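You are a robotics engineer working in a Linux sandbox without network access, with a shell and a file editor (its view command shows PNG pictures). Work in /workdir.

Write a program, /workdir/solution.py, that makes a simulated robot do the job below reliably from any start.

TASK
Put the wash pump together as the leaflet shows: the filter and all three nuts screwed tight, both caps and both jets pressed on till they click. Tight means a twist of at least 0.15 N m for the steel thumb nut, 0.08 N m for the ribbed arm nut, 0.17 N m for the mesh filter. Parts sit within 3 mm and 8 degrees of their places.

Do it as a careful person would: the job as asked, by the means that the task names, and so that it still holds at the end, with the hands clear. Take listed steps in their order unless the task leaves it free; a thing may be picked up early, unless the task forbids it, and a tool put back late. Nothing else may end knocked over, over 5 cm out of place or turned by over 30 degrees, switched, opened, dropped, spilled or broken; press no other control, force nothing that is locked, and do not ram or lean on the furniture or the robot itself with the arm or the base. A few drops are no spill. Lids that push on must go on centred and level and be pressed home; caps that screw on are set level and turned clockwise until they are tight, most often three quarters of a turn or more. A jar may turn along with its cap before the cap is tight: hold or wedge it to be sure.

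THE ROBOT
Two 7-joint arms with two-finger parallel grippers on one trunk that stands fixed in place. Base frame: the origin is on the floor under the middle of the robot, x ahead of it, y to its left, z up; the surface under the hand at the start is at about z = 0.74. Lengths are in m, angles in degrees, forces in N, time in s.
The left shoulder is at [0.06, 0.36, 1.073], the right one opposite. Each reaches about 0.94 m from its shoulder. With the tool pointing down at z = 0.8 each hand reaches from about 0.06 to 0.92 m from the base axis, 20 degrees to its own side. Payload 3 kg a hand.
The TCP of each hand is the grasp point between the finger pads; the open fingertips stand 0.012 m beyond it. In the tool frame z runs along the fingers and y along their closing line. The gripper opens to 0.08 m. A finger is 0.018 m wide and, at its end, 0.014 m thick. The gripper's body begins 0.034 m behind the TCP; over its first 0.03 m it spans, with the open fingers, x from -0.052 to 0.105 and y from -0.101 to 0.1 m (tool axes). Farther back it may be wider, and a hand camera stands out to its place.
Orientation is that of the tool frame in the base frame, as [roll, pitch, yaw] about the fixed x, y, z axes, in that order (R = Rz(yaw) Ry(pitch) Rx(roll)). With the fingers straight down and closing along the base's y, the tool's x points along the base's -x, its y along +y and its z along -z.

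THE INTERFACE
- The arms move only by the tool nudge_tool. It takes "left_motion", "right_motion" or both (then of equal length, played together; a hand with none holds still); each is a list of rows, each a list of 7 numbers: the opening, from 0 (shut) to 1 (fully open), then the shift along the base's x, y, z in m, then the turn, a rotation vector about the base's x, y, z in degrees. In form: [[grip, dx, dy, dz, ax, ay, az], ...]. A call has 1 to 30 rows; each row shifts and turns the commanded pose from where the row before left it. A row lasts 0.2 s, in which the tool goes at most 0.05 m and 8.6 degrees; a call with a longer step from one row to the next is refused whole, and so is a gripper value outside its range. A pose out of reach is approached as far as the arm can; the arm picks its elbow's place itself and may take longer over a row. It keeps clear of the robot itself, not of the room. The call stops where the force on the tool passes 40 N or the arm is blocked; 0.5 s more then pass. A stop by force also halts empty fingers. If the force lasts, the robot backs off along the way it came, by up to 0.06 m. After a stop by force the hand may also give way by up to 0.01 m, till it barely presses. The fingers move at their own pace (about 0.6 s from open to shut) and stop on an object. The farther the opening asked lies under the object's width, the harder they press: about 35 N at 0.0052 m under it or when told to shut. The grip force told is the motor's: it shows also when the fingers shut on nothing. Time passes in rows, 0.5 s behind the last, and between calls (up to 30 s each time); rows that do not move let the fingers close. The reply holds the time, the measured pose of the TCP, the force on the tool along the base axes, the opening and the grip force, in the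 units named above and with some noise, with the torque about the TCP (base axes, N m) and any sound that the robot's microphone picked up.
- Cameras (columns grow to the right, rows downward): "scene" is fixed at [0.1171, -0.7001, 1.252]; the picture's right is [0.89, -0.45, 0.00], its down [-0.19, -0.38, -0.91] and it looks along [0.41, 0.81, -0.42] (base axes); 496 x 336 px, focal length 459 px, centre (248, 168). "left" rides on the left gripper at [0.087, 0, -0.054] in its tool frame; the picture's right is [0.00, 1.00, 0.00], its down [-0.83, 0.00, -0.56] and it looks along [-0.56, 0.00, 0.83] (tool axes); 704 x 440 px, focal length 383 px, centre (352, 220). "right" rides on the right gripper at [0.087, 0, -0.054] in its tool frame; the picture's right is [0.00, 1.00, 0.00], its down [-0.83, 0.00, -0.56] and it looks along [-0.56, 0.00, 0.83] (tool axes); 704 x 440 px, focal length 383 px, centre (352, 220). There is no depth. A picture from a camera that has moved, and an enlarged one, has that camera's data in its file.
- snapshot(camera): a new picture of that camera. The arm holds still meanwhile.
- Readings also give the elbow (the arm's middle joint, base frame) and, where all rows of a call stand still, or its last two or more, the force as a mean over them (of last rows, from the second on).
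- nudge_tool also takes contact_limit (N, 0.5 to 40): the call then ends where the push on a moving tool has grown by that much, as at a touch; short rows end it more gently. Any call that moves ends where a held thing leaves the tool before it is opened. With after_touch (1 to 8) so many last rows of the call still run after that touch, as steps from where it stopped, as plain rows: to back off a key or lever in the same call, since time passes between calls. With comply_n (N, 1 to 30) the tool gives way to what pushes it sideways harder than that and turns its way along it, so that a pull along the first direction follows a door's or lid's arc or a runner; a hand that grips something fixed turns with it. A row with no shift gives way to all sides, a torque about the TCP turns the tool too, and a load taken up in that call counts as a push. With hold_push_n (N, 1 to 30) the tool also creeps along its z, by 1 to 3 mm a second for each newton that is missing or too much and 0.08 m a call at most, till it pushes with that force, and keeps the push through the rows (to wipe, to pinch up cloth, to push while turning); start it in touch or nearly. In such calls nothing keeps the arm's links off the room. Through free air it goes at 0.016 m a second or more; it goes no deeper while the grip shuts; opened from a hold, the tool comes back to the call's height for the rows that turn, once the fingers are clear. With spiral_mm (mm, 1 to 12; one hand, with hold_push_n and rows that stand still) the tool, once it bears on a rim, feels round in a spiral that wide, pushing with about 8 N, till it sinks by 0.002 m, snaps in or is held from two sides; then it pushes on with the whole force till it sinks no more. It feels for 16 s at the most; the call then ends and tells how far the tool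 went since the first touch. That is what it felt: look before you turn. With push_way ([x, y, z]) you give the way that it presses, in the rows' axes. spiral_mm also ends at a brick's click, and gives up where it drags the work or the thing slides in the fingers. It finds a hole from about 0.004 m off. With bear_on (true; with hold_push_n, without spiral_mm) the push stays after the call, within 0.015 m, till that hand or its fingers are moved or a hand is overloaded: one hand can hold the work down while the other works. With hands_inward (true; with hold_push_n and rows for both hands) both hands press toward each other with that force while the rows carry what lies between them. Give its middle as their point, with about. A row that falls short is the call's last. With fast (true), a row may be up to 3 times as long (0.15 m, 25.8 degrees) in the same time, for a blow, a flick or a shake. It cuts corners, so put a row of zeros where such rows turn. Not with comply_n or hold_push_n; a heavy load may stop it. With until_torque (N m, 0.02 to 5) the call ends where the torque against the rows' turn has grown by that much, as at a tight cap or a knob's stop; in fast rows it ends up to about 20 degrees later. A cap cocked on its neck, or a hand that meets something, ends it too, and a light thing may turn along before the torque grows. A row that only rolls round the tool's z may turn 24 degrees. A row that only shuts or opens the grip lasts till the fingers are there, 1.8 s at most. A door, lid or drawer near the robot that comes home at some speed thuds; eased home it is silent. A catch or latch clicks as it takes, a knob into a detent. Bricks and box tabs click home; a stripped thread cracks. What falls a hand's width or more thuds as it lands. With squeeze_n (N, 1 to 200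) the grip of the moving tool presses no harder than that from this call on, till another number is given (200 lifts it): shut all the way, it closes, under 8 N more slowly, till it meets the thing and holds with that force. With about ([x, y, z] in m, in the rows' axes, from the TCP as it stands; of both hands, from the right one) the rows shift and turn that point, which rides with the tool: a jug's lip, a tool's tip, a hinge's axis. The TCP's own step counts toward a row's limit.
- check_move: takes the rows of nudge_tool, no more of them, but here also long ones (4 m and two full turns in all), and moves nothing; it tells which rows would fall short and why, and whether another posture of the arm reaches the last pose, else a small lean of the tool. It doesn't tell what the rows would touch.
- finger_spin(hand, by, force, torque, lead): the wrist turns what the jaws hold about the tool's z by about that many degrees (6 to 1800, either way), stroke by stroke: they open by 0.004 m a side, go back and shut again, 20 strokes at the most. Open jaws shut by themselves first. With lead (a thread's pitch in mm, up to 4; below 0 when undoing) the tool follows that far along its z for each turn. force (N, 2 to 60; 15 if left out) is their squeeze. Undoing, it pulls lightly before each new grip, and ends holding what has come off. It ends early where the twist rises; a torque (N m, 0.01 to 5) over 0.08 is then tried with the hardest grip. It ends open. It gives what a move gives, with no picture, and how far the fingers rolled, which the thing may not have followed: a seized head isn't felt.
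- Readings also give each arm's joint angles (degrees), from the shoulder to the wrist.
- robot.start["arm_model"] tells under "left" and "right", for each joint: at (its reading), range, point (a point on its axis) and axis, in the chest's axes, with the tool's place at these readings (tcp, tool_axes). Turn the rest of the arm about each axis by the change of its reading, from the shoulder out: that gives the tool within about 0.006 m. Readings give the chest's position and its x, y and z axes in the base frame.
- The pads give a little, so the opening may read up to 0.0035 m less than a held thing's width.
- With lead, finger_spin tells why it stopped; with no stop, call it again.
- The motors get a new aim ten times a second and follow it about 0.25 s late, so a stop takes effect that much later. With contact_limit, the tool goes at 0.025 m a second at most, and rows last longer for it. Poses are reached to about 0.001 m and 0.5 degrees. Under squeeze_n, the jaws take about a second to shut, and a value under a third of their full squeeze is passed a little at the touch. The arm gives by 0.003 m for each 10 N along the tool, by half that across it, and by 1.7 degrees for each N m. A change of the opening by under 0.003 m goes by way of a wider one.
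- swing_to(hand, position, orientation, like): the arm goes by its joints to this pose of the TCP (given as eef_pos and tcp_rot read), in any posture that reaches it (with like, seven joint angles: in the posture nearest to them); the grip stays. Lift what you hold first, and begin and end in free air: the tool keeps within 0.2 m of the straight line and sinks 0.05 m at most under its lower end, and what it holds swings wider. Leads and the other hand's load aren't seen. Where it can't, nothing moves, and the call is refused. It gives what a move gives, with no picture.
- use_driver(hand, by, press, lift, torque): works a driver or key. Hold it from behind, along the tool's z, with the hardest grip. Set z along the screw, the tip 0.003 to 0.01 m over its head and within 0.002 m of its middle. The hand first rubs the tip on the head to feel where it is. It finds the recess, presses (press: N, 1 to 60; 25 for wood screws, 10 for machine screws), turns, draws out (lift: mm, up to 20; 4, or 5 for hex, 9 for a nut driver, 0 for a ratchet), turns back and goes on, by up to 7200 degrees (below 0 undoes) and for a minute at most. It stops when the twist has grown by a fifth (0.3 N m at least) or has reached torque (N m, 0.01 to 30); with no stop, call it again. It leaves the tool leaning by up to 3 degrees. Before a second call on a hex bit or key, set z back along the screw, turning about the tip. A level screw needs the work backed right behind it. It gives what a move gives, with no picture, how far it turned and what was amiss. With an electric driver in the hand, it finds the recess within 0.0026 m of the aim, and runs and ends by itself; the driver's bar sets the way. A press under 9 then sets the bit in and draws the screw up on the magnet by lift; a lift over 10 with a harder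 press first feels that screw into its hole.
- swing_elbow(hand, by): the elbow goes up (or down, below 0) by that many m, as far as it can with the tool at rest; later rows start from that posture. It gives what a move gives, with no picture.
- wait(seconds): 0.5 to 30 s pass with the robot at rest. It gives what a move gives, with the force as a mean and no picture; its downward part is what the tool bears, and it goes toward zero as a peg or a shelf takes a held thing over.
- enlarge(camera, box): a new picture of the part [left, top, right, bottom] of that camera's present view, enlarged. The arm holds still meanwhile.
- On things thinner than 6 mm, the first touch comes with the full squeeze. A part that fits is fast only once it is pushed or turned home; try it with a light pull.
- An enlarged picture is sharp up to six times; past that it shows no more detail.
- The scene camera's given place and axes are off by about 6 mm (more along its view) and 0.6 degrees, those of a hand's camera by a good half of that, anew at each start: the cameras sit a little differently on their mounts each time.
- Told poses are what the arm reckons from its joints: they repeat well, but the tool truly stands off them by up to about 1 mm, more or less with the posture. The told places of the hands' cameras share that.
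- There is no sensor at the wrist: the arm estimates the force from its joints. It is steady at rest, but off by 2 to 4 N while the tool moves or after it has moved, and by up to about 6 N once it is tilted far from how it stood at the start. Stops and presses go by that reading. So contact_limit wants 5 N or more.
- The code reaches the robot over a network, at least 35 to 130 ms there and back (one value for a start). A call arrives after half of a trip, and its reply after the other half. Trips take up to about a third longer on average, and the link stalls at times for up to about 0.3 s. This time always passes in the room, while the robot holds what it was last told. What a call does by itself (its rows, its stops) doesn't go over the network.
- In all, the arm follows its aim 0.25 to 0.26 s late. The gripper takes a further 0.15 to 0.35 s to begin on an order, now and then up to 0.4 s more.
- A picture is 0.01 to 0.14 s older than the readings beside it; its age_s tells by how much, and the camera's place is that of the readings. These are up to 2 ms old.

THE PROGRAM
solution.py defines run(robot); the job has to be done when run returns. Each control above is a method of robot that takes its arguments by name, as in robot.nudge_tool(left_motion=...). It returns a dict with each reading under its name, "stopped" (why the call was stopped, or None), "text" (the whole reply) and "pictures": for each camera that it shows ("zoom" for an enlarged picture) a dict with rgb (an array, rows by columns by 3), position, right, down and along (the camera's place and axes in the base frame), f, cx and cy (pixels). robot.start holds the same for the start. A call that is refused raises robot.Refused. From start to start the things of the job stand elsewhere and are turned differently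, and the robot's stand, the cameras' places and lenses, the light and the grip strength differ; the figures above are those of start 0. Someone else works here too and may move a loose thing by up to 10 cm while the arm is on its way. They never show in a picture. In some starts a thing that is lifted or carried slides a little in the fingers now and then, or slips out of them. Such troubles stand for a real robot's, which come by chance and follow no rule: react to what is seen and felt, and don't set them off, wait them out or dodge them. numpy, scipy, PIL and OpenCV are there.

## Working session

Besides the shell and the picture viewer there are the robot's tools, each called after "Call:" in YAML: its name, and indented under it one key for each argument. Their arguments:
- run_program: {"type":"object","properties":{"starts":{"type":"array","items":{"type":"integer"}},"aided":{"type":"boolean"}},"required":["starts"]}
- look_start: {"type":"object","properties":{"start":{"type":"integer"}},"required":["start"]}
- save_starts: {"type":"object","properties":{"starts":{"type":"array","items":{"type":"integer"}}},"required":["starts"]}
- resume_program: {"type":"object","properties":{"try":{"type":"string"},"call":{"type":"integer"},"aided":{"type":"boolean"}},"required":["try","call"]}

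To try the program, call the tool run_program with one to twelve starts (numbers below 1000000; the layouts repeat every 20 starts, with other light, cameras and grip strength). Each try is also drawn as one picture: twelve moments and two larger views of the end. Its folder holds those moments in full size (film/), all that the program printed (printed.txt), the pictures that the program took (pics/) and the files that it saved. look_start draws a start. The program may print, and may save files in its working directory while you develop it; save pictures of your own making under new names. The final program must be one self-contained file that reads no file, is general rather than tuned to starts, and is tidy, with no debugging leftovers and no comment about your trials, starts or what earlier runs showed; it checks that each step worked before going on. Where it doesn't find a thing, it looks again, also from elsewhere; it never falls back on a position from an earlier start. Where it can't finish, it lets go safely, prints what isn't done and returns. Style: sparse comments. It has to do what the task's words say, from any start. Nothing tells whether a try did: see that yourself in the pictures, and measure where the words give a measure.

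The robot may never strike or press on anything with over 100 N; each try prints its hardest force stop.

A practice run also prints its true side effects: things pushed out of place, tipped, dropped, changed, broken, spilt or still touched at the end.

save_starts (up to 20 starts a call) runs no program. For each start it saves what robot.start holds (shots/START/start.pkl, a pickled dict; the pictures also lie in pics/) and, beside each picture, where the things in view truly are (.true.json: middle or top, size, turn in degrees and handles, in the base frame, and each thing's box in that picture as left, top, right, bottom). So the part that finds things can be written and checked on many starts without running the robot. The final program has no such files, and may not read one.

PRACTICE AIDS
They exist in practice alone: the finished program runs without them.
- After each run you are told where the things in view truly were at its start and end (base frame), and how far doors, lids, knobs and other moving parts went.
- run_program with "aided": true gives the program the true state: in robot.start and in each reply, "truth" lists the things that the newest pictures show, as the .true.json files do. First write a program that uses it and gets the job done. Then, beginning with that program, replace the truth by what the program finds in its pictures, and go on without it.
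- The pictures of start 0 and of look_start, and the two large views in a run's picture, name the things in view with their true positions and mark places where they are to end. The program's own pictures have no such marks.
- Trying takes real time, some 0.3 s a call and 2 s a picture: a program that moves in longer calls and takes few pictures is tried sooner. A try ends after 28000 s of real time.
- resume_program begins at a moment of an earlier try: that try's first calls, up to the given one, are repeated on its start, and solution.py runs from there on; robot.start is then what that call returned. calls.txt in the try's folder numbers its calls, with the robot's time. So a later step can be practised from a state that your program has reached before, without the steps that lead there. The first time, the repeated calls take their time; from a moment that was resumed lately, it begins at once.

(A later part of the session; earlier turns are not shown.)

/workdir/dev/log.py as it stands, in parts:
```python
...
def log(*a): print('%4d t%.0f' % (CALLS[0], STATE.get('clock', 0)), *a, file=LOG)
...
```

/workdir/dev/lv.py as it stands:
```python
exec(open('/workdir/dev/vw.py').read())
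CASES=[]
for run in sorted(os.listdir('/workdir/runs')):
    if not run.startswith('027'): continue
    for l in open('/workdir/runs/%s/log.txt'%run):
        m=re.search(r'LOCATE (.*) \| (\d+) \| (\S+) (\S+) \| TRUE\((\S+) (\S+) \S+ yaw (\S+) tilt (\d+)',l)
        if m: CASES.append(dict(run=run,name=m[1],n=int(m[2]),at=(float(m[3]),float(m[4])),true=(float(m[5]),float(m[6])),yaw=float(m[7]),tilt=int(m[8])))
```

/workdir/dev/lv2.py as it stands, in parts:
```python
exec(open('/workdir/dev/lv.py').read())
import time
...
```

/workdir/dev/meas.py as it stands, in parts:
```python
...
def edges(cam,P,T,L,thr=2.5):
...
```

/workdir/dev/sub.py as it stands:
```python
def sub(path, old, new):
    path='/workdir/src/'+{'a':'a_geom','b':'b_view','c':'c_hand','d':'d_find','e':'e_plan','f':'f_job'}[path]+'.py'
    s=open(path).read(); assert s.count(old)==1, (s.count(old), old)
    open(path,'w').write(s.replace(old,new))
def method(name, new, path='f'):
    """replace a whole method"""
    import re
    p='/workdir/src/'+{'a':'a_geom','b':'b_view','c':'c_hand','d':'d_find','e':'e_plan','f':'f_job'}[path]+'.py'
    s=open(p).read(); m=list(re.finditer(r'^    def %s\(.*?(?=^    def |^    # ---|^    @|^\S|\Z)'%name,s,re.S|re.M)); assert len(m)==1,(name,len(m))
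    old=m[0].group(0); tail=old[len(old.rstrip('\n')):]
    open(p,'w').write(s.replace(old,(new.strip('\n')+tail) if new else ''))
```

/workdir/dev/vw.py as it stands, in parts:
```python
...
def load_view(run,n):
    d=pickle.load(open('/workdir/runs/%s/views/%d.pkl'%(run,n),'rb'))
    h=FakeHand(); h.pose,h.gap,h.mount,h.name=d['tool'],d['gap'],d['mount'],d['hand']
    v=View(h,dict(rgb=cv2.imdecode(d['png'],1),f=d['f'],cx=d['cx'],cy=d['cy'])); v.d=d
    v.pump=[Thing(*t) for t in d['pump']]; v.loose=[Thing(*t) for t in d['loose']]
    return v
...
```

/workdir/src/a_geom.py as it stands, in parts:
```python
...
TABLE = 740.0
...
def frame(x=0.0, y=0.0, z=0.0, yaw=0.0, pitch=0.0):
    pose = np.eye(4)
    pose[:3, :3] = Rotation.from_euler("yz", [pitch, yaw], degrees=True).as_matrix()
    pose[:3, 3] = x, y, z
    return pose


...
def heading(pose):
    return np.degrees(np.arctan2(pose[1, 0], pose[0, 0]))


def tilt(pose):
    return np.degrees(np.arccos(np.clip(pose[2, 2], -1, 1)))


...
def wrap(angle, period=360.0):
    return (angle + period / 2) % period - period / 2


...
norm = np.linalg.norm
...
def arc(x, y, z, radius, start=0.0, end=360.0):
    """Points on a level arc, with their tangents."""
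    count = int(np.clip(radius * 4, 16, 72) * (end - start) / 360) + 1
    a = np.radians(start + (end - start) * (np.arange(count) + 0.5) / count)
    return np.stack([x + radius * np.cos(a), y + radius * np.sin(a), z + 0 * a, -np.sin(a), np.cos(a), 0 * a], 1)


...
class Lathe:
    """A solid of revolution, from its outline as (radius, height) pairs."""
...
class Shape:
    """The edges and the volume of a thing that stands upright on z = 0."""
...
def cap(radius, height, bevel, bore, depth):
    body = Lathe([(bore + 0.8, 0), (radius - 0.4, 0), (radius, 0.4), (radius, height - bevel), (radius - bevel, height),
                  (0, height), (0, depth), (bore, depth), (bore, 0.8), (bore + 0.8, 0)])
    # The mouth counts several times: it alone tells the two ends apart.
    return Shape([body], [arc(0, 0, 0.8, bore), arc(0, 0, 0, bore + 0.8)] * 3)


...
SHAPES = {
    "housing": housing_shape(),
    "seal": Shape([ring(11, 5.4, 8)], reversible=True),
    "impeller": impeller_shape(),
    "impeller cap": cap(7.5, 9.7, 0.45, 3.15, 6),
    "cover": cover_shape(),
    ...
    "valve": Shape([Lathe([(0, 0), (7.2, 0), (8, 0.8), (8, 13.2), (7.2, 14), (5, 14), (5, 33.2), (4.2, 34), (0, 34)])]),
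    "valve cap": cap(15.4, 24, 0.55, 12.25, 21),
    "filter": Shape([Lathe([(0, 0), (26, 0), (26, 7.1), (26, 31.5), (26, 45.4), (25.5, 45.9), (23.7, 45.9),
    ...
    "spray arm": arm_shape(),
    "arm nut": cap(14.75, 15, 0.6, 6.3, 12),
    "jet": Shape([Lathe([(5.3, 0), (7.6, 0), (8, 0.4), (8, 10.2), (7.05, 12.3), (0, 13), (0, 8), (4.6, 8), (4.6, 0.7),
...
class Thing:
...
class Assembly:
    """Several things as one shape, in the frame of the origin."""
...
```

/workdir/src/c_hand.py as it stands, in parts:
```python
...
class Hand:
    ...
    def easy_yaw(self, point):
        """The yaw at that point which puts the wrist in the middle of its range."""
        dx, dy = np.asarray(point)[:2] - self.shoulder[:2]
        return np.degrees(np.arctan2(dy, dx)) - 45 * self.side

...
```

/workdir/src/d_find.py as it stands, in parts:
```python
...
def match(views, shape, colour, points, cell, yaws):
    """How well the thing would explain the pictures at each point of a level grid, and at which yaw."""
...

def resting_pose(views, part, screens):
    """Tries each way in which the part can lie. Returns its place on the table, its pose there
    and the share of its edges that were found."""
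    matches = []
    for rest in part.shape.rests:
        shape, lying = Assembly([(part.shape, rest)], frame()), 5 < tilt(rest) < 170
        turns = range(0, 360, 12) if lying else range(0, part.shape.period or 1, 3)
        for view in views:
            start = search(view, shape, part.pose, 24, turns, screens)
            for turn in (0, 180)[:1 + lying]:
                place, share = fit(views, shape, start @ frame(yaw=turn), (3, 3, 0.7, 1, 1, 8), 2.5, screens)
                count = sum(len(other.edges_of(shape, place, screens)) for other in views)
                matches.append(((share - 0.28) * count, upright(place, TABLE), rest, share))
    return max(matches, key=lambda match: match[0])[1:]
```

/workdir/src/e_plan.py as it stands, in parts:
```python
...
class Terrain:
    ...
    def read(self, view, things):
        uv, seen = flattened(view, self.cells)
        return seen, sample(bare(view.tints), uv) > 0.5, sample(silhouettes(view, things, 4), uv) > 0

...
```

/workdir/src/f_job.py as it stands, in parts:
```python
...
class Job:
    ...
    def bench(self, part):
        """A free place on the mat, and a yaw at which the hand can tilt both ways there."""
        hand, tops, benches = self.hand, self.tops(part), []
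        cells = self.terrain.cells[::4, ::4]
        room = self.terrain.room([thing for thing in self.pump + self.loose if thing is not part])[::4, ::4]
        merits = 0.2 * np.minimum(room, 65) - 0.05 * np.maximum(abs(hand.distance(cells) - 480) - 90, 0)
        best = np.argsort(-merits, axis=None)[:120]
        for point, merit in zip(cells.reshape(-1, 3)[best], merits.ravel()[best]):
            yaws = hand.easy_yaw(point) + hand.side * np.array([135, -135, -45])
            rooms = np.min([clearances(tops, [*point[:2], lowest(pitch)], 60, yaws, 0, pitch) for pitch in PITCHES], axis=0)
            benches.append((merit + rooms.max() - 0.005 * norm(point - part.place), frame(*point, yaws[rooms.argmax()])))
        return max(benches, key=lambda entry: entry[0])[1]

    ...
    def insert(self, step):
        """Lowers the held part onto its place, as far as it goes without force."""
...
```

Call:
run_program:
  starts: [84,89,94,99]
  aided: true

```text
start 84: the program ran to its end; ended at 601 s after 334 calls; force stops 0; side effects: washpump jet0 is still touched; picture: runs/028_start84/film.png
truly, at the start (base frame, m): pump housing middle [0.479, 0.007, 0.764], turned -171.0 degrees; shaft seal middle [0.546, 0.128, 0.744], turned 13.0 degrees; pump impeller middle [0.589, 0.304, 0.75], turned 159.0 degrees; pump cover middle [0.369, 0.24, 0.778], turned 115.0 degrees; thrust ring middle [0.376, 0.145, 0.745], turned -160.0 degrees; spare spray arm middle [0.289, 0.012, 0.749], turned -111.0 degrees; drain valve middle [0.584, 0.158, 0.757], turned 164.0 degrees; coarse strainer middle [0.617, -0.185, 0.759], turned -88.0 degrees; impeller cap middle [0.479, 0.249, 0.745], turned 53.0 degrees; steel thumb nut middle [0.444, -0.228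, 0.749], turned -34.0 degrees; steel thumb nut middle [0.511, -0.126, 0.749], turned -15.0 degrees; ribbed arm nut middle [0.273, -0.252, 0.748], turned 173.0 degrees; spray jet middle [0.388, -0.138, 0.746], turned 107.0 degrees; spray jet middle [0.517, -0.189, 0.746], turned -109.0 degrees; valve cap middle [0.641, -0.022, 0.752], turned 27.0 degrees; mesh filter middle [0.317, -0.183, 0.763], turned -117.0 degrees
truly, at the end (base frame, m): pump housing middle [0.479, 0.007, 0.764], turned -171.0 degrees; shaft seal middle [0.546, 0.128, 0.744], turned 13.0 degrees; pump impeller middle [0.589, 0.304, 0.75], turned 159.0 degrees; pump cover middle [0.368, 0.241, 0.778], turned 115.0 degrees; thrust ring middle [0.376, 0.145, 0.745], turned -160.0 degrees; spare spray arm middle [0.289, 0.012, 0.749], turned -111.0 degrees; drain valve middle [0.601, 0.231, 0.757], turned 130.0 degrees; coarse strainer middle [0.617, -0.185, 0.759], turned -88.0 degrees; impeller cap middle [0.539, 0.211, 0.745], turned -94.0 degrees; steel thumb nut middle [0.444, -0.228, 0.749], turned -34.0 degrees; steel thumb nut middle [0.511, -0.126, 0.749], turned -15.0 degrees; ribbed arm nut middle [0.268, -0.256, 0.748], turned 172.0 degrees; spray jet middle [0.281, 0.147, 0.748], turned 66.0 degrees; spray jet middle [0.517, -0.189, 0.746], turned -109.0 degrees; valve cap middle [0.641, -0.022, 0.752], turned 27.0 degrees; mesh filter middle [0.335, -0.198, 0.763], turned -126.0 degrees
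dropped impeller cap TRUE(429 303 740 yaw -106 tilt 180) t110
  up TRUE(539 211 740 yaw -94 tilt 0) t264
dropped valve TRUE(614 88 734 yaw -150 tilt 98) t283
  up TRUE(601 231 740 yaw 130 tilt 0) t402
filter the arm does not reach
  up TRUE(335 -198 740 yaw -126 tilt 0) t484
dropped jet TRUE(388 -145 737 yaw 168 tilt 90) t518
  up TRUE(517 -189 740 yaw -109 tilt 0) t562
, line 1254, in let_go
    on_pump = norm(part.place[:2] - self.site(step, 0)[:2]) < 8
                                    ~~~~~~~~~^^^^^^^^^
  File "solution.py", line 1142, in site
    return apply(self.base(step).pose, (*step.site, z))
                 ~~~~~~~~~^^^^^^
  File "solution.py", line 1139, in base
    return next(thing for thing in self.pump if thing.name == step.base)
StopIteration

start 89: the program ran to its end; ended at 852 s after 470 calls; force stops 0; side effects: washpump strainer is still touched; picture: runs/028_start89/film.png
truly, at the start (base frame, m): pump housing middle [0.537, 0.059, 0.764], turned -94.0 degrees; shaft seal middle [0.394, 0.333, 0.744], turned -83.0 degrees; pump impeller middle [0.299, 0.005, 0.75], turned 54.0 degrees; pump cover middle [0.62, 0.311, 0.778], turned -107.0 degrees; thrust ring middle [0.477, 0.264, 0.745], turned -137.0 degrees; spare spray arm middle [0.336, 0.164, 0.749], turned -61.0 degrees; drain valve middle [0.518, 0.215, 0.757], turned -50.0 degrees; coarse strainer middle [0.66, -0.106, 0.759], turned -98.0 degrees; impeller cap middle [0.45, 0.197, 0.745], turned -162.0 degrees; steel thumb nut middle [0.408, -0.149, 0.749], turned 131.0 degrees; steel thumb nut middle [0.384, -0.202, 0.749], turned -94.0 degrees; ribbed arm nut middle [0.351, -0.113, 0.748], turned -104.0 degrees; spray jet middle [0.304, -0.073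, 0.746], turned 20.0 degrees; spray jet middle [0.75, -0.134, 0.746], turned 19.0 degrees; valve cap middle [0.678, 0.045, 0.752], turned -51.0 degrees; mesh filter middle [0.521, -0.139, 0.763], turned -106.0 degrees
truly, at the end (base frame, m): pump housing middle [0.537, 0.059, 0.764], turned -94.0 degrees; shaft seal middle [0.394, 0.333, 0.744], turned -83.0 degrees; pump impeller middle [0.299, 0.005, 0.75], turned 54.0 degrees; pump cover middle [0.62, 0.311, 0.778], turned -107.0 degrees; thrust ring middle [0.477, 0.264, 0.745], turned -137.0 degrees; spare spray arm middle [0.336, 0.164, 0.749], turned -61.0 degrees; drain valve middle [0.518, 0.215, 0.757], turned -50.0 degrees; coarse strainer middle [0.68, -0.107, 0.759], turned -54.0 degrees; impeller cap middle [0.45, 0.197, 0.745], turned -162.0 degrees; steel thumb nut middle [0.396, -0.015, 0.749], turned -89.0 degrees; steel thumb nut middle [0.3, 0.082, 0.749], turned -20.0 degrees; ribbed arm nut middle [0.351, -0.113, 0.748], turned -104.0 degrees; spray jet middle [0.304, -0.073, 0.746], turned 20.0 degrees; spray jet middle [0.75, -0.134, 0.746], turned 19.0 degrees; valve cap middle [0.285, -0.145, 0.752], turned 148.0 degrees; mesh filter middle [0.521, -0.139, 0.763], turned -106.0 degrees
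dropped thumb nut TRUE(399 -234 740 yaw 151 tilt 180) t103
  up TRUE(300 82 740 yaw -20 tilt 0) t265
  up TRUE(396 -15 740 yaw -89 tilt 0) t428
dropped valve cap TRUE(721 -2 740 yaw 148 tilt 180) t469
   valve cap the arm does not reach
  up TRUE(285 -145 740 yaw 148 tilt 0) t725
dropped strainer TRUE(640 -250 725 yaw 157 tilt 141) t779
, line 1254, in let_go
    on_pump = norm(part.place[:2] - self.site(step, 0)[:2]) < 8
                                    ~~~~~~~~~^^^^^^^^^
  File "solution.py", line 1142, in site
    return apply(self.base(step).pose, (*step.site, z))
                 ~~~~~~~~~^^^^^^
  File "solution.py", line 1139, in base
    return next(thing for thing in self.pump if thing.name == step.base)
StopIteration

start 94: the program ran to its end; ended at 171 s after 95 calls; force stops 0; side effects: washpump jet0 is still touched; picture: runs/028_start94/film.png
truly, at the start (base frame, m): pump housing middle [0.553, -0.033, 0.764], turned 153.0 degrees; shaft seal middle [0.364, 0.04, 0.744], turned 124.0 degrees; pump impeller middle [0.42, 0.252, 0.75], turned -97.0 degrees; pump cover middle [0.605, 0.211, 0.778], turned -49.0 degrees; thrust ring middle [0.491, 0.163, 0.745], turned 82.0 degrees; spare spray arm middle [0.288, 0.171, 0.749], turned -91.0 degrees; drain valve middle [0.734, -0.224, 0.757], turned -51.0 degrees; coarse strainer middle [0.594, -0.258, 0.759], turned 86.0 degrees; impeller cap middle [0.339, 0.101, 0.745], turned 81.0 degrees; steel thumb nut middle [0.629, -0.195, 0.749], turned -82.0 degrees; steel thumb nut middle [0.566, -0.187, 0.749], turned -32.0 degrees; ribbed arm nut middle [0.369, 0.177, 0.748], turned -15.0 degrees; spray jet middle [0.46, -0.199, 0.746], turned 71.0 degrees; spray jet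 middle [0.29, -0.061, 0.746], turned 161.0 degrees; valve cap middle [0.393, -0.16, 0.752], turned 65.0 degrees; mesh filter middle [0.307, -0.222, 0.763], turned 84.0 degrees
truly, at the end (base frame, m): pump housing middle [0.553, -0.033, 0.764], turned 153.0 degrees; shaft seal middle [0.364, 0.04, 0.744], turned 124.0 degrees; pump impeller middle [0.42, 0.252, 0.75], turned -97.0 degrees; pump cover middle [0.605, 0.211, 0.778], turned -49.0 degrees; thrust ring middle [0.491, 0.163, 0.745], turned 82.0 degrees; spare spray arm middle [0.288, 0.171, 0.749], turned -91.0 degrees; drain valve middle [0.734, -0.224, 0.757], turned -51.0 degrees; coarse strainer middle [0.594, -0.258, 0.759], turned 86.0 degrees; impeller cap middle [0.339, 0.101, 0.745], turned 81.0 degrees; steel thumb nut middle [0.629, -0.195, 0.749], turned -82.0 degrees; steel thumb nut middle [0.566, -0.187, 0.749], turned -32.0 degrees; ribbed arm nut middle [0.369, 0.177, 0.748], turned -15.0 degrees; spray jet middle [0.36, -0.044, 0.747], turned -123.0 degrees; spray jet middle [0.29, -0.061, 0.746], turned 161.0 degrees; valve cap middle [0.393, -0.16, 0.752], turned 65.0 degrees; mesh filter middle [0.307, -0.222, 0.763], turned 84.0 degrees
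dropped jet TRUE(503 -102 740 yaw -123 tilt 180) t89
  up TRUE(290 -61 740 yaw 161 tilt 0) t133
, line 1254, in let_go
    on_pump = norm(part.place[:2] - self.site(step, 0)[:2]) < 8
                                    ~~~~~~~~~^^^^^^^^^
  File "solution.py", line 1142, in site
    return apply(self.base(step).pose, (*step.site, z))
                 ~~~~~~~~~^^^^^^
  File "solution.py", line 1139, in base
    return next(thing for thing in self.pump if thing.name == step.base)
StopIteration

start 99: the program ran to its end; ended at 922 s after 493 calls; force stops 0; side effects: none; picture: runs/028_start99/film.png
truly, at the start (base frame, m): pump housing middle [0.499, -0.006, 0.764], turned -83.0 degrees; shaft seal middle [0.332, 0.277, 0.744], turned -36.0 degrees; pump impeller middle [0.29, 0.032, 0.75], turned 91.0 degrees; pump cover middle [0.361, 0.187, 0.778], turned -63.0 degrees; thrust ring middle [0.492, 0.179, 0.745], turned -180.0 degrees; spare spray arm middle [0.375, 0.0, 0.749], turned -90.0 degrees; drain valve middle [0.631, 0.146, 0.757], turned -96.0 degrees; coarse strainer middle [0.666, -0.204, 0.759], turned -84.0 degrees; impeller cap middle [0.308, -0.028, 0.745], turned -85.0 degrees; steel thumb nut middle [0.663, -0.131, 0.749], turned 1.0 degrees; steel thumb nut middle [0.419, -0.236, 0.749], turned -5.0 degrees; ribbed arm nut middle [0.338, -0.155, 0.748], turned 31.0 degrees; spray jet middle [0.357, -0.213, 0.746], turned -43.0 degrees; spray jet middle [0.388, -0.166, 0.746], turned 144.0 degrees; valve cap middle [0.644, -0.01, 0.752], turned -130.0 degrees; mesh filter middle [0.298, -0.083, 0.763], turned 8.0 degrees
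truly, at the end (base frame, m): pump housing middle [0.499, -0.006, 0.764], turned -83.0 degrees; shaft seal middle [0.332, 0.277, 0.744], turned -36.0 degrees; pump impeller middle [0.29, 0.032, 0.75], turned 91.0 degrees; pump cover middle [0.361, 0.187, 0.778], turned -63.0 degrees; thrust ring middle [0.492, 0.179, 0.745], turned -180.0 degrees; spare spray arm middle [0.375, 0.0, 0.749], turned -90.0 degrees; drain valve middle [0.631, 0.146, 0.757], turned -96.0 degrees; coarse strainer middle [0.666, -0.204, 0.759], turned -84.0 degrees; impeller cap middle [0.297, -0.061, 0.745], turned -52.0 degrees; steel thumb nut middle [0.415, -0.161, 0.749], turned -108.0 degrees; ribbed arm nut middle [0.342, -0.159, 0.748], turned 38.0 degrees; spray jet middle [0.357, -0.213, 0.746], turned -43.0 degrees; spray jet middle [0.388, -0.166, 0.746], turned 144.0 degrees; valve cap middle [0.266, 0.139, 0.752], turned -124.0 degrees; mesh filter middle [0.489, -0.173, 0.763], turned 67.0 degrees; blue button middle [0.355, 0.36, 0.747], turned -90.0 degrees
dropped thumb nut TRUE(692 -65 732 yaw -11 tilt 58) t85
  up TRUE(419 -236 740 yaw -5 tilt 0) t129
   thumb nut the fingers did not close on the thumb nut
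  up TRUE(419 -236 740 yaw -5 tilt 0) t207
   thumb nut the arm does not reach
  up TRUE(419 -236 740 yaw -5 tilt 0) t335
   thumb nut the arm does not reach
dropped filter TRUE(300 -148 739 yaw -6 tilt 90) t447
  up TRUE(489 -173 740 yaw 67 tilt 0) t647
dropped impeller cap TRUE(312 -54 740 yaw -178 tilt 90) t664
  up TRUE(297 -61 740 yaw -52 tilt 0) t775
dropped valve cap TRUE(635 -52 736 yaw 163 tilt 90) t808
  up TRUE(266 139 740 yaw -124 tilt 0) t922
```

```bash
cd /workdir; f() { grep -v "fit#\|found" runs/$1/log.txt | grep "rest\|bench (\| ! \|stopped\|out of reach\|dropped\|  up \|heard" | sed 's/gap [^ ]* \[[^]]*\] \[[^]]*\]//; s/hand out of reach, approached as far as the arm can//; s/740.00 | -\?0.00 -\?0.00//' | cut -c1-200; }; f 028_start89 | head -50; echo; f 028_start99 | head -60
```

```text
  68 t103 dropped thumb nut TRUE(399 -234 740 yaw 151 tilt 180) t103
  91 t149   resting v37 share 0.57
  91 t149   rest 180 (398.69 -233.18  0.0) TRUE(399 -234 740 yaw 151 tilt 180)
  91 t149   bench (296.00 84.00  152.0)
 105 t180     r nudge 4 {'contact_limit': 6} (296.00 84.10 754.00 | -0.01 -0.22 -28.1)  stopped in row 4 (right hand): the force on the tool changed by as much as was asked; the  
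 113 t192   resting v40 share 0.63
 113 t192   rest 180 (295.92 84.14  -28.0) TRUE(296 84 740 yaw 151 tilt 180)
 131 t229   resting v43 share 0.70
 131 t229   rest 59 (292.25 84.87  148.3) TRUE(293 85 734 yaw -18 tilt 58)
 141 t250     r nudge 4 {'contact_limit': 6} (296.90 83.70 758.20 | -14.04 -25.86 151.9)  stopped in row 4 (right hand): the force on the tool changed by as much as was asked; the  
 149 t265   resting v46 share 0.71
 149 t265   rest 0 (299.73 81.97  151.7) TRUE(300 82 740 yaw -20 tilt 0)
 149 t265   up TRUE(300 82 740 yaw -20 tilt 0) t265
 156 t283   resting v49 share 0.68
 156 t283   rest 180 (433.70 -39.74  0.0) TRUE(434 -40 740 yaw -159 tilt 180)
 156 t283   bench (392.00 -12.00  136.3)
 176 t320   resting v52 share 0.60
 176 t320   rest 180 (391.53 -11.73  -43.2) TRUE(392 -12 740 yaw -158 tilt 180)
 186 t342     r nudge 4 {'contact_limit': 6} (392.00 -12.20 758.50 | -29.52 -30.78 136.6)  stopped in row 4 (right hand): the force on the tool changed by as much as was asked; the  
 194 t357   resting v55 share 0.57
 194 t357   rest 59 (386.86 -10.66  114.2) TRUE(387 -10 731 yaw -129 tilt 59)
 212 t392   resting v58 share 0.66
 212 t392   rest 59 (389.61 -8.74  136.5) TRUE(390 -9 731 yaw -106 tilt 59)
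 230 t428   resting v61 share 0.70
 230 t428   rest 0 (395.20 -15.28  136.5) TRUE(396 -15 740 yaw -89 tilt 0)
 230 t428   up TRUE(396 -15 740 yaw -89 tilt 0) t428
 242 t450     l nudge 7  (677.50 46.10 795.90 | 14.98 23.70 -32.1)   ['left : row 5 (row 5: the arm is stretched; short by 0.0 m and 8.0 degrees)']
 260 t469 dropped valve cap TRUE(721 -2 740 yaw 148 tilt 180) t469
 280 t508   resting v80 share 0.75
 280 t508   rest 180 (720.49 -1.42  0.0) TRUE(721 -2 740 yaw 148 tilt 180)
 280 t508   bench (280.00 148.00  -113.4)
 286 t524     r nudge 4 {'contact_limit': 6} (720.10 -1.40 761.70 | 0.09 -0.04 66.5)  stopped in row 4 (right hand): the force on the tool changed by as much as was asked; the  
 302 t550   resting v83 share 0.74
 302 t550   rest 180 (279.87 148.93  66.6) TRUE(280 149 740 yaw 138 tilt 180)
 310 t563     r nudge 7  (279.60 149.40 813.00 | 13.78 -6.70 -113.7)   ['right : row 3 (row 3: joint 3, 7 at its end (1 is at the shoulder); short by 0.002 m and 9.0 degrees)']
 311 t564     r nudge 5  (279.10 150.50 813.80 | 14.35 -7.55 -113.5)   ['right : row 1 (row 1: joint 3, 7 at its end (1 is at the shoulder); short by 0.002 m and 7.0 degrees)']
 311 t564   ! shift Trouble('the arm does not reach')
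 311 t564   ! stand_up Trouble('the arm does not reach')
 315 t574     r nudge 8 {'contact_limit': 6} (426.40 -175.20 759.20 | 24.61 -13.25 61.7)  stopped in row 8 (right hand): the force on the tool changed by as much as was asked; the  
 338 t622   resting v93 share 0.69
 338 t622   rest 180 (427.92 -172.83  0.0) TRUE(428 -173 740 yaw -46 tilt 180)
 338 t622   bench (280.00 -140.00  135.0)
 348 t640     r nudge 4 {'contact_limit': 6} (280.20 -140.00 759.50 | 0.07 -0.07 135.0)  stopped in row 4 (right hand): the force on the tool changed by as much as was asked; the  
 356 t655   resting v96 share 0.70
 356 t655   rest 180 (280.13 -140.03  -45.2) TRUE(281 -140 740 yaw -47 tilt 180)
 374 t690   resting v99 share 0.67
 374 t690   rest 90 (274.90 -139.95  135.1) TRUE(276 -140 738 yaw -135 tilt 90)
 392 t725   resting v102 share 0.69
 392 t725   rest 0 (284.29 -145.58  134.5) TRUE(285 -145 740 yaw 148 tilt 0)
 392 t725   up TRUE(285 -145 740 yaw 148 tilt 0) t725

  52 t85 dropped thumb nut TRUE(692 -65 732 yaw -11 tilt 58) t85
  75 t129   resting v32 share 0.59
  75 t129   rest 0 (419.21 -236.43  0.0) TRUE(419 -236 740 yaw -5 tilt 0)
  75 t129   up TRUE(419 -236 740 yaw -5 tilt 0) t129
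  81 t146   resting v35 share 0.60
  81 t146   rest 59 (692.40 -64.68  -113.0) TRUE(692 -65 732 yaw -11 tilt 58)
  81 t146   bench (264.00 132.00  -112.5)
  88 t163   ! shift Trouble('the fingers did not close on the thumb nut')
  88 t163   ! stand_up Trouble('the fingers did not close on the thumb nut')
 110 t207   resting v44 share 0.70
 110 t207   rest 0 (419.18 -236.51  0.0) TRUE(419 -236 740 yaw -5 tilt 0)
 110 t207   up TRUE(419 -236 740 yaw -5 tilt 0) t207
 116 t224   resting v47 share 0.58
 116 t224   rest 90 (691.18 -63.21  -112.8) TRUE(691 -63 737 yaw -22 tilt 90)
 116 t224   bench (472.00 -172.00  -155.5)
 128 t249     r nudge 3 {'contact_limit': 6} (472.40 -171.10 759.20 | -0.04 0.09 -65.6)  stopped in row 3 (right hand): the force on the tool changed by as much as was asked; the  
 136 t261   resting v50 share 0.61
 136 t261   rest 90 (472.47 -170.99  -155.4) TRUE(472 -171 737 yaw -66 tilt 90)
 145 t280     r nudge 1 {'contact_limit': 12} (471.90 -172.10 781.30 | 17.58 -38.63 -155.8)   ['right : row 1 (row 1: joint 5 at its end (1 is at the shoulder); short by 0.017 m and 0.0 degrees)']
 146 t281     r nudge 1 {'contact_limit': 12} (472.20 -171.80 779.40 | 17.58 -38.63 -155.8)   ['right : row 1 (row 1: joint 5 at its end (1 is at the shoulder); short by 0.015 m and 0.0 degrees)']
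 146 t281   ! shift Trouble('the arm does not reach')
 146 t281   ! stand_up Trouble('the arm does not reach')
 151 t290     r nudge 7 {'contact_limit': 6} (465.20 -179.30 757.70 | 25.18 -9.21 69.9)  stopped in row 7 (right hand): the force on the tool changed by as much as was asked; the  
 174 t335   resting v60 share 0.69
 174 t335   rest 0 (419.30 -236.66  0.0) TRUE(419 -236 740 yaw -5 tilt 0)
 174 t335   up TRUE(419 -236 740 yaw -5 tilt 0) t335
 180 t352   resting v63 share 0.61
 180 t352   rest 90 (467.59 -172.11  69.4) TRUE(468 -172 737 yaw 159 tilt 90)
 180 t352   bench (472.00 -172.00  -155.5)
 190 t375     r nudge 3 {'contact_limit': 6} (472.70 -171.30 759.20 | 0.04 -0.09 -155.4)  stopped in row 3 (right hand): the force on the tool changed by as much as was asked; the  
 199 t393   resting v66 share 0.55
 199 t393   rest 90 (468.93 -173.04  -154.7) TRUE(469 -173 737 yaw -65 tilt 90)
 208 t410     r nudge 1 {'contact_limit': 12} (472.20 -171.90 781.10 | 17.84 -38.66 -155.5)   ['right : row 1 (row 1: joint 5 at its end (1 is at the shoulder); short by 0.017 m and 0.0 degrees)']
 209 t410     r nudge 1 {'contact_limit': 12} (472.40 -172.00 779.20 | 17.84 -38.66 -155.5)   ['right : row 1 (row 1: joint 5 at its end (1 is at the shoulder); short by 0.015 m and 0.0 degrees)']
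 209 t410   ! shift Trouble('the arm does not reach')
 209 t410   ! stand_up Trouble('the arm does not reach')
 230 t437     r nudge 1 {'squeeze_n': 16} (299.10 -167.20 784.50 | -0.21 -0.08 84.0)  stopped in row 1 (right hand): the held thing left the tool; the commanded pose is now the 
 237 t447 dropped filter TRUE(300 -148 739 yaw -6 tilt 90) t447
 258 t490   resting v85 share 0.65
 258 t490   rest 90 (300.49 -147.91  -95.9) TRUE(300 -148 739 yaw -6 tilt 90)
 258 t490   bench (488.00 -172.00  -156.3)
 268 t511     r nudge 3 {'contact_limit': 6} (487.90 -171.50 772.10 | 0.17 -0.14 23.8)  stopped in row 3 (right hand): the force on the tool changed by as much as was asked; the  
 276 t524   resting v88 share 0.54
 276 t524   rest 90 (497.51 -193.08  23.7) TRUE(498 -193 729 yaw 114 tilt 90)
 286 t548     r nudge 3 {'contact_limit': 6} (488.60 -171.40 772.90 | 0.09 0.04 -156.3)  stopped in row 3 (right hand): the force on the tool changed by as much as was asked; the  
 295 t566   resting v91 share 0.63
 295 t566   rest 90 (491.52 -178.72  23.7) TRUE(491 -179 731 yaw -66 tilt 90)
 314 t608   resting v94 share 0.59
 314 t608   rest 90 (489.13 -175.11  -156.7) TRUE(489 -175 730 yaw 114 tilt 90)
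 333 t647   resting v97 share 0.71
 333 t647   rest 0 (488.97 -173.11  -155.9) TRUE(489 -173 740 yaw 67 tilt 0)
 333 t647   up TRUE(489 -173 740 yaw 67 tilt 0) t647
 346 t664 dropped impeller cap TRUE(312 -54 740 yaw -178 tilt 90) t664
 367 t707   resting v111 share 0.59
 367 t707   rest 90 (311.54 -54.06  96.9) TRUE(312 -54 740 yaw -178 tilt 90)
 367 t707   bench (296.00 -60.00  141.8)
 377 t727     r nudge 4 {'contact_limit': 6} (296.10 -59.80 754.40 | -0.14 -0.02 141.9)  stopped in row 4 (right hand): the force on the tool changed by as much as was asked; the  
 385 t742   resting v114 share 0.77
 385 t742   rest 90 (295.79 -59.84  141.8) TRUE(296 -60 739 yaw -128 tilt 90)
 403 t775   resting v117 share 0.70
```

```bash
cd /workdir && grep -A9 -B7 " 230 t437" runs/028_start99/log.txt | cut -c1-250 | head -24; grep -h "bench (\|out of reach" runs/028_start84/log.txt runs/028_start94/log.txt| sed 's/gap [^ ]* \[[^]]*\] \[[^]]*\]//; s/hand out of reach, approached as far as the arm can//' | cut -c1-200; grep "bench (" runs/028_start99/log.txt | tail -1;  grep -B4 " 88 t163   ! shift" runs/028_start99/log.txt | cut -c1-200
```

```text
 223 t428 pick filter filter
 224 t431     r nudge 3  (299.40 -166.90 872.60 | 0.10 -0.01 83.6) gap 64.4/0 [-1.8, -0.8, 0.9] [0.06, -0.38, 0.03]  
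 225 t431     fit#105 v72 filter (298.65 -167.48 740.02 | 0.01 0.01 81.0) 0.82  TRUE(299 -167 740 yaw 81 tilt 0)
 226 t432     r nudge 3  (298.80 -167.50 818.20 | -0.11 -0.09 83.9) gap 64.4/0 [-2.1, -1.4, 0.3] [0.19, -0.36, 0.21]  
 227 t432     fit#106 v73 filter (299.24 -167.28 739.90 | 0.00 0.01 81.0) 0.63  TRUE(299 -167 740 yaw 81 tilt 0)
 228 t434     r nudge 1 {'contact_limit': 10} (299.10 -167.20 784.50 | -0.21 -0.08 84.0) gap 64.4/0 [-0.8, -0.9, 0.5] [0.01, -0.16, 0.12]  
 229 t434     fit#107 v74 filter (298.86 -166.72 739.83 | 0.02 -0.01 81.0) 0.66  TRUE(299 -167 740 yaw 81 tilt 0)
 230 t437     r nudge 1 {'squeeze_n': 16} (299.10 -167.20 784.50 | -0.21 -0.08 84.0) gap 51.5/12 [-0.9, -1.1, 0.4] [-0.01, -0.14, 0.12] stopped in row 1 (right hand): the held thing left the tool; the commanded pose is now the 
 231 t437     fit#108 v75 filter (0.60 -0.08 -44.59 | 0.09 -0.36 -3.0) 0.62 (299.30 -166.77 739.90 | 0.16 -0.03 81.0) TRUE(299 -167 740 yaw 81 tilt 0)
 231 t437   grasp (0.61 -0.08 -44.67 | 0.10 -0.20 -3.0) seen (0.60 -0.08 -44.59 | 0.09 -0.36 -3.0)
 232 t439     r nudge 2  (298.50 -167.10 819.40 | -0.20 0.02 83.9) gap 51.5/14 [-1.5, 0.0, 0.2] [-0.05, -0.09, 0.01]  
 233 t441     r nudge 9  (298.70 -167.20 819.60 | -49.44 5.31 84.1) gap 51.5/13 [0.4, -0.2, 0.9] [-0.06, -0.44, 0.08]  
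 234 t443     r nudge 5  (298.80 -167.10 819.50 | -49.44 5.31 84.1) gap 79.6/0 [0.7, -0.1, 1.5] [-0.03, -0.41, -0.05]  
 235 t444     r nudge 2  (298.70 -167.40 820.50 | -49.44 5.31 84.1) gap 79.6/0 [0.3, -0.7, 1.7] [0.02, -0.38, -0.09]  
 236 t447     r nudge 9  (344.90 -241.80 959.30 | 0.18 -0.22 83.9) gap 79.6/0 [-1.3, 0.3, -0.4] [-0.01, 0.03, 0.09]  
 237 t447 dropped filter TRUE(300 -148 739 yaw -6 tilt 90) t447
 237 t447 survey
  91 t155   bench (536.00 212.00 740.00 | -0.00 -0.00 162.7)
 181 t329   bench (600.00 228.00 740.00 | 0.00 0.00 -103.7)
 246 t440     r nudge 3  (320.00 -234.90 854.80 | 14.69 -6.54 66.0)   ['right : row 1 (row 1: joint 4 at its end (1 is at the shoulder); short by 0.023 m and 0.0 degrees)']
 247 t440     r nudge 3  (320.90 -234.00 856.90 | 14.69 -6.54 66.0)   ['right : row 1 (row 1: joint 4 at its end (1 is at the shoulder); short by 0.032 m and 0.0 degrees)']
 323 t578   bench (280.00 148.00 740.00 | -0.00 0.00 156.6)
  83 t151   bench (360.00 -44.00 740.00 | -0.00 0.00 136.5)
 451 t848   bench (264.00 132.00 740.00 | -0.00 0.00 -112.5)
  85 t159     r nudge 1 {'contact_limit': 12} (692.10 -64.20 763.50 | -0.11 0.26 -23.0) gap 34.3/0 [-1.1, -1.8, 1.1] [-0.01, -0.21, 0.16]  
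  86 t160     r nudge 3 {'contact_limit': 6} (692.10 -63.70 757.40 | -0.15 0.17 -23.0) gap 34.3/0 [-1.7, -1.5, 0.9] [0.01, -0.31, -0.04]  
  87 t162     r nudge 1 {'squeeze_n': 20} (692.20 -63.70 757.50 | -0.15 0.17 -23.0) gap 17.9/18 [-1.7, -1.5, 0.7] [0.0, -0.3, -0.11]  
  88 t163     r nudge 1  (692.20 -63.70 757.50 | -0.15 0.17 -23.0) gap 34.7/0 [-1.7, -1.2, 0.5] [-0.04, -0.27, -0.11]  
  88 t163   ! shift Trouble('the fingers did not close on the thumb nut')
```

```bash
cd /workdir && export OPENBLAS_NUM_THREADS=1 && python3 - <<'E'
import sys,re; sys.path.insert(0,'/workdir/dev')
from sub import *
sub('a','''    body = Lathe([(bore + 0.8, 0), (radius - 0.4, 0), (radius, 0.4), (radius, height - bevel), (radius - bevel, height),
                  (0, height), (0, depth), (bore, depth), (bore, 0.8), (bore + 0.8, 0)])
    # The mouth counts several times: it alone tells the two ends apart.
    return Shape([body], [arc(0, 0, 0.8, bore), arc(0, 0, 0, bore + 0.8)] * 3)
''','''    return Lathe([(bore + 0.8, 0), (radius - 0.4, 0), (radius, 0.4), (radius, height - bevel), (radius - bevel, height),
                  (0, height), (0, depth), (bore, depth), (bore, 0.8), (bore + 0.8, 0)])
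''')
sub('a','cap(7.5, 9.7, 0.45, 3.15, 6)','Shape([cap(7.5, 9.7, 0.45, 3.15, 6)])')
sub('a','cap(15.4, 24, 0.55, 12.25, 21)','Shape([cap(15.4, 24, 0.55, 12.25, 21)])')
sub('a','cap(14.75, 15, 0.6, 6.3, 12)','Shape([cap(14.75, 15, 0.6, 6.3, 12)])')
sub('d','''    matches = []
    for rest in part.shape.rests:
        shape, lying = Assembly([(part.shape, rest)], frame()), 5 < tilt(rest) < 170
''','''    # The inner edges on the two ends count several times: often they alone tell the ends apart.
    marked, matches = copy.copy(part.shape), []
    r, z = norm(marked.edges[:, :2], axis=1), marked.edges[:, 2]
    telling = (r < marked.radius - 1.5) & (np.minimum(z, marked.height - z) < 1)
    marked.edges = np.vstack([marked.edges] + [marked.edges[telling]] * 3)
    for rest in part.shape.rests:
        shape, lying = Assembly([(marked, rest)], frame()), 5 < tilt(rest) < 170
''')
sub('f','hand.easy_yaw(point) + hand.side * np.array([135, -135, -45])','hand.easy_yaw(point) - hand.side * np.array([45, 25, 65])')
E
cat > dev/lv4.py <<'E'
exec(open('/workdir/dev/lv.py').read())
for run in sorted(os.listdir('/workdir/runs')):
    if not run.startswith('028'): continue
    L=open('/workdir/runs/%s/log.txt'%run).read()
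    for m in re.finditer(r'locate ([a-z ]+)\n(?:.*\n)*?.*resting v(\d+).*\n.*rest \S+ \((\S+) (\S+) .* (\S+)\) TRUE\((\S+) (\S+) \S+ yaw (\S+) tilt (\d+)',L):
        CASES.append(dict(run=run,name=m[1],n=int(m[2]),true=(float(m[6]),float(m[7])),yaw=float(m[5]),tilt=int(m[9])))
src=open('/workdir/src/d_find.py').read(); src=src[src.index('def resting_pose'):].replace('return max(matches, key=lambda match: match[0])[1:]','return matches'); exec(src)
rng=np.random.default_rng(0)
for i,c in enumerate(CASES):
    off=rng.uniform(-12,12,2)
    if i%2!=int(sys.argv[1]): continue
    views=[load_view(c['run'],c['n']-k) for k in (2,1,0)]
    part=Thing(c['name'],frame(*(np.array(c['true'])+off),TABLE,c['yaw']+40))
    M=sorted(resting_pose(views,part,views[0].pump),key=lambda m:-m[0]); best=[]
    for s,place,rest,share in M:
        key=(round(tilt(rest)),round(heading(place)) if 5<tilt(rest)<170 else 0)
        if not any(abs(b[0][0]-key[0])<10 and abs(wrap(b[0][1]-key[1]))<30 for b in best): best.append((key,s,share,norm(place[:2,3]-c['true'])))
    ok=abs(best[0][0][0]-c['tilt'])<10 or SHAPES[c['name']].reversible and c['tilt']==180 and best[0][0][0]==0
    ratio=best[1][1]/best[0][1] if len(best)>1 else 0
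    if not ok or ratio>.55 or best[0][2]<.5 or c['name']=='filter': print('%2d'%i,c['run'][-2:],c['n'],'ok ' if ok else 'BAD',c['name'][:12].ljust(12),c['tilt'],int(c['yaw']),' | '.join('%s %.0f %.2f d%.1f'%b for b in best[:2]),flush=True)
E
python3 dev/lv4.py 0 > /tmp/l0 & python3 dev/lv4.py 1 > /tmp/l1; wait; cat /tmp/l0 /tmp/l1 | sort -k5
```

```text
94 99 97 ok  filter       0 -155 (0, 0) 1138 0.69 d0.1 | (180, 0) 244 0.61 d0.1
48 71 82 ok  filter       0 -69 (0, 0) 1051 0.66 d0.5 | (180, 0) 202 0.56 d0.4
34 68 90 ok  filter       0 -70 (0, 0) 978 0.63 d0.3 | (180, 0) 215 0.57 d0.5
61 84 84 ok  filter       0 0 (0, 0) 1364 0.77 d0.3 | (180, 0) 284 0.67 d0.3
93 99 94 ok  filter       90 -156 (90, -156) 534 0.66 d0.2 | (90, 27) 304 0.45 d10.5
 8 62 90 ok  filter       90 -21 (90, 69) 459 0.61 d1.2 | (90, -111) 312 0.45 d1.3
90 99 85 ok  filter       90 -95 (90, -96) 615 0.62 d0.8 | (90, 84) 262 0.47 d0.9
91 99 88 ok  filter       90 23 (90, -156) 463 0.61 d0.3 | (90, 24) 352 0.48 d0.6
92 99 91 ok  filter       90 23 (90, 24) 435 0.54 d0.5 | (90, -157) 214 0.43 d1.5
28 68 42 ok  impeller cap 90 -159 (90, -68) 174 0.64 d1.2 | (90, 112) 96 0.52 d1.5
96 99 114 ok  impeller cap 90 141 (90, 142) 196 0.78 d0.3 | (90, -38) 112 0.52 d0.3
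16 65 42 ok  impeller cap 90 97 (90, 7) 157 0.68 d0.4 | (90, -173) 108 0.51 d0.5
13 62 134 ok  jet          90 -177 (90, 174) 66 0.49 d14.8 | (90, 3) 40 0.55 d15.9
98 99 136 ok  valve cap    90 -107 (90, -107) 342 0.64 d0.3 | (90, 73) 238 0.47 d0.1
77 89 99 ok  valve cap    90 135 (90, 135) 361 0.67 d1.1 | (90, -45) 204 0.44 d1.0
```

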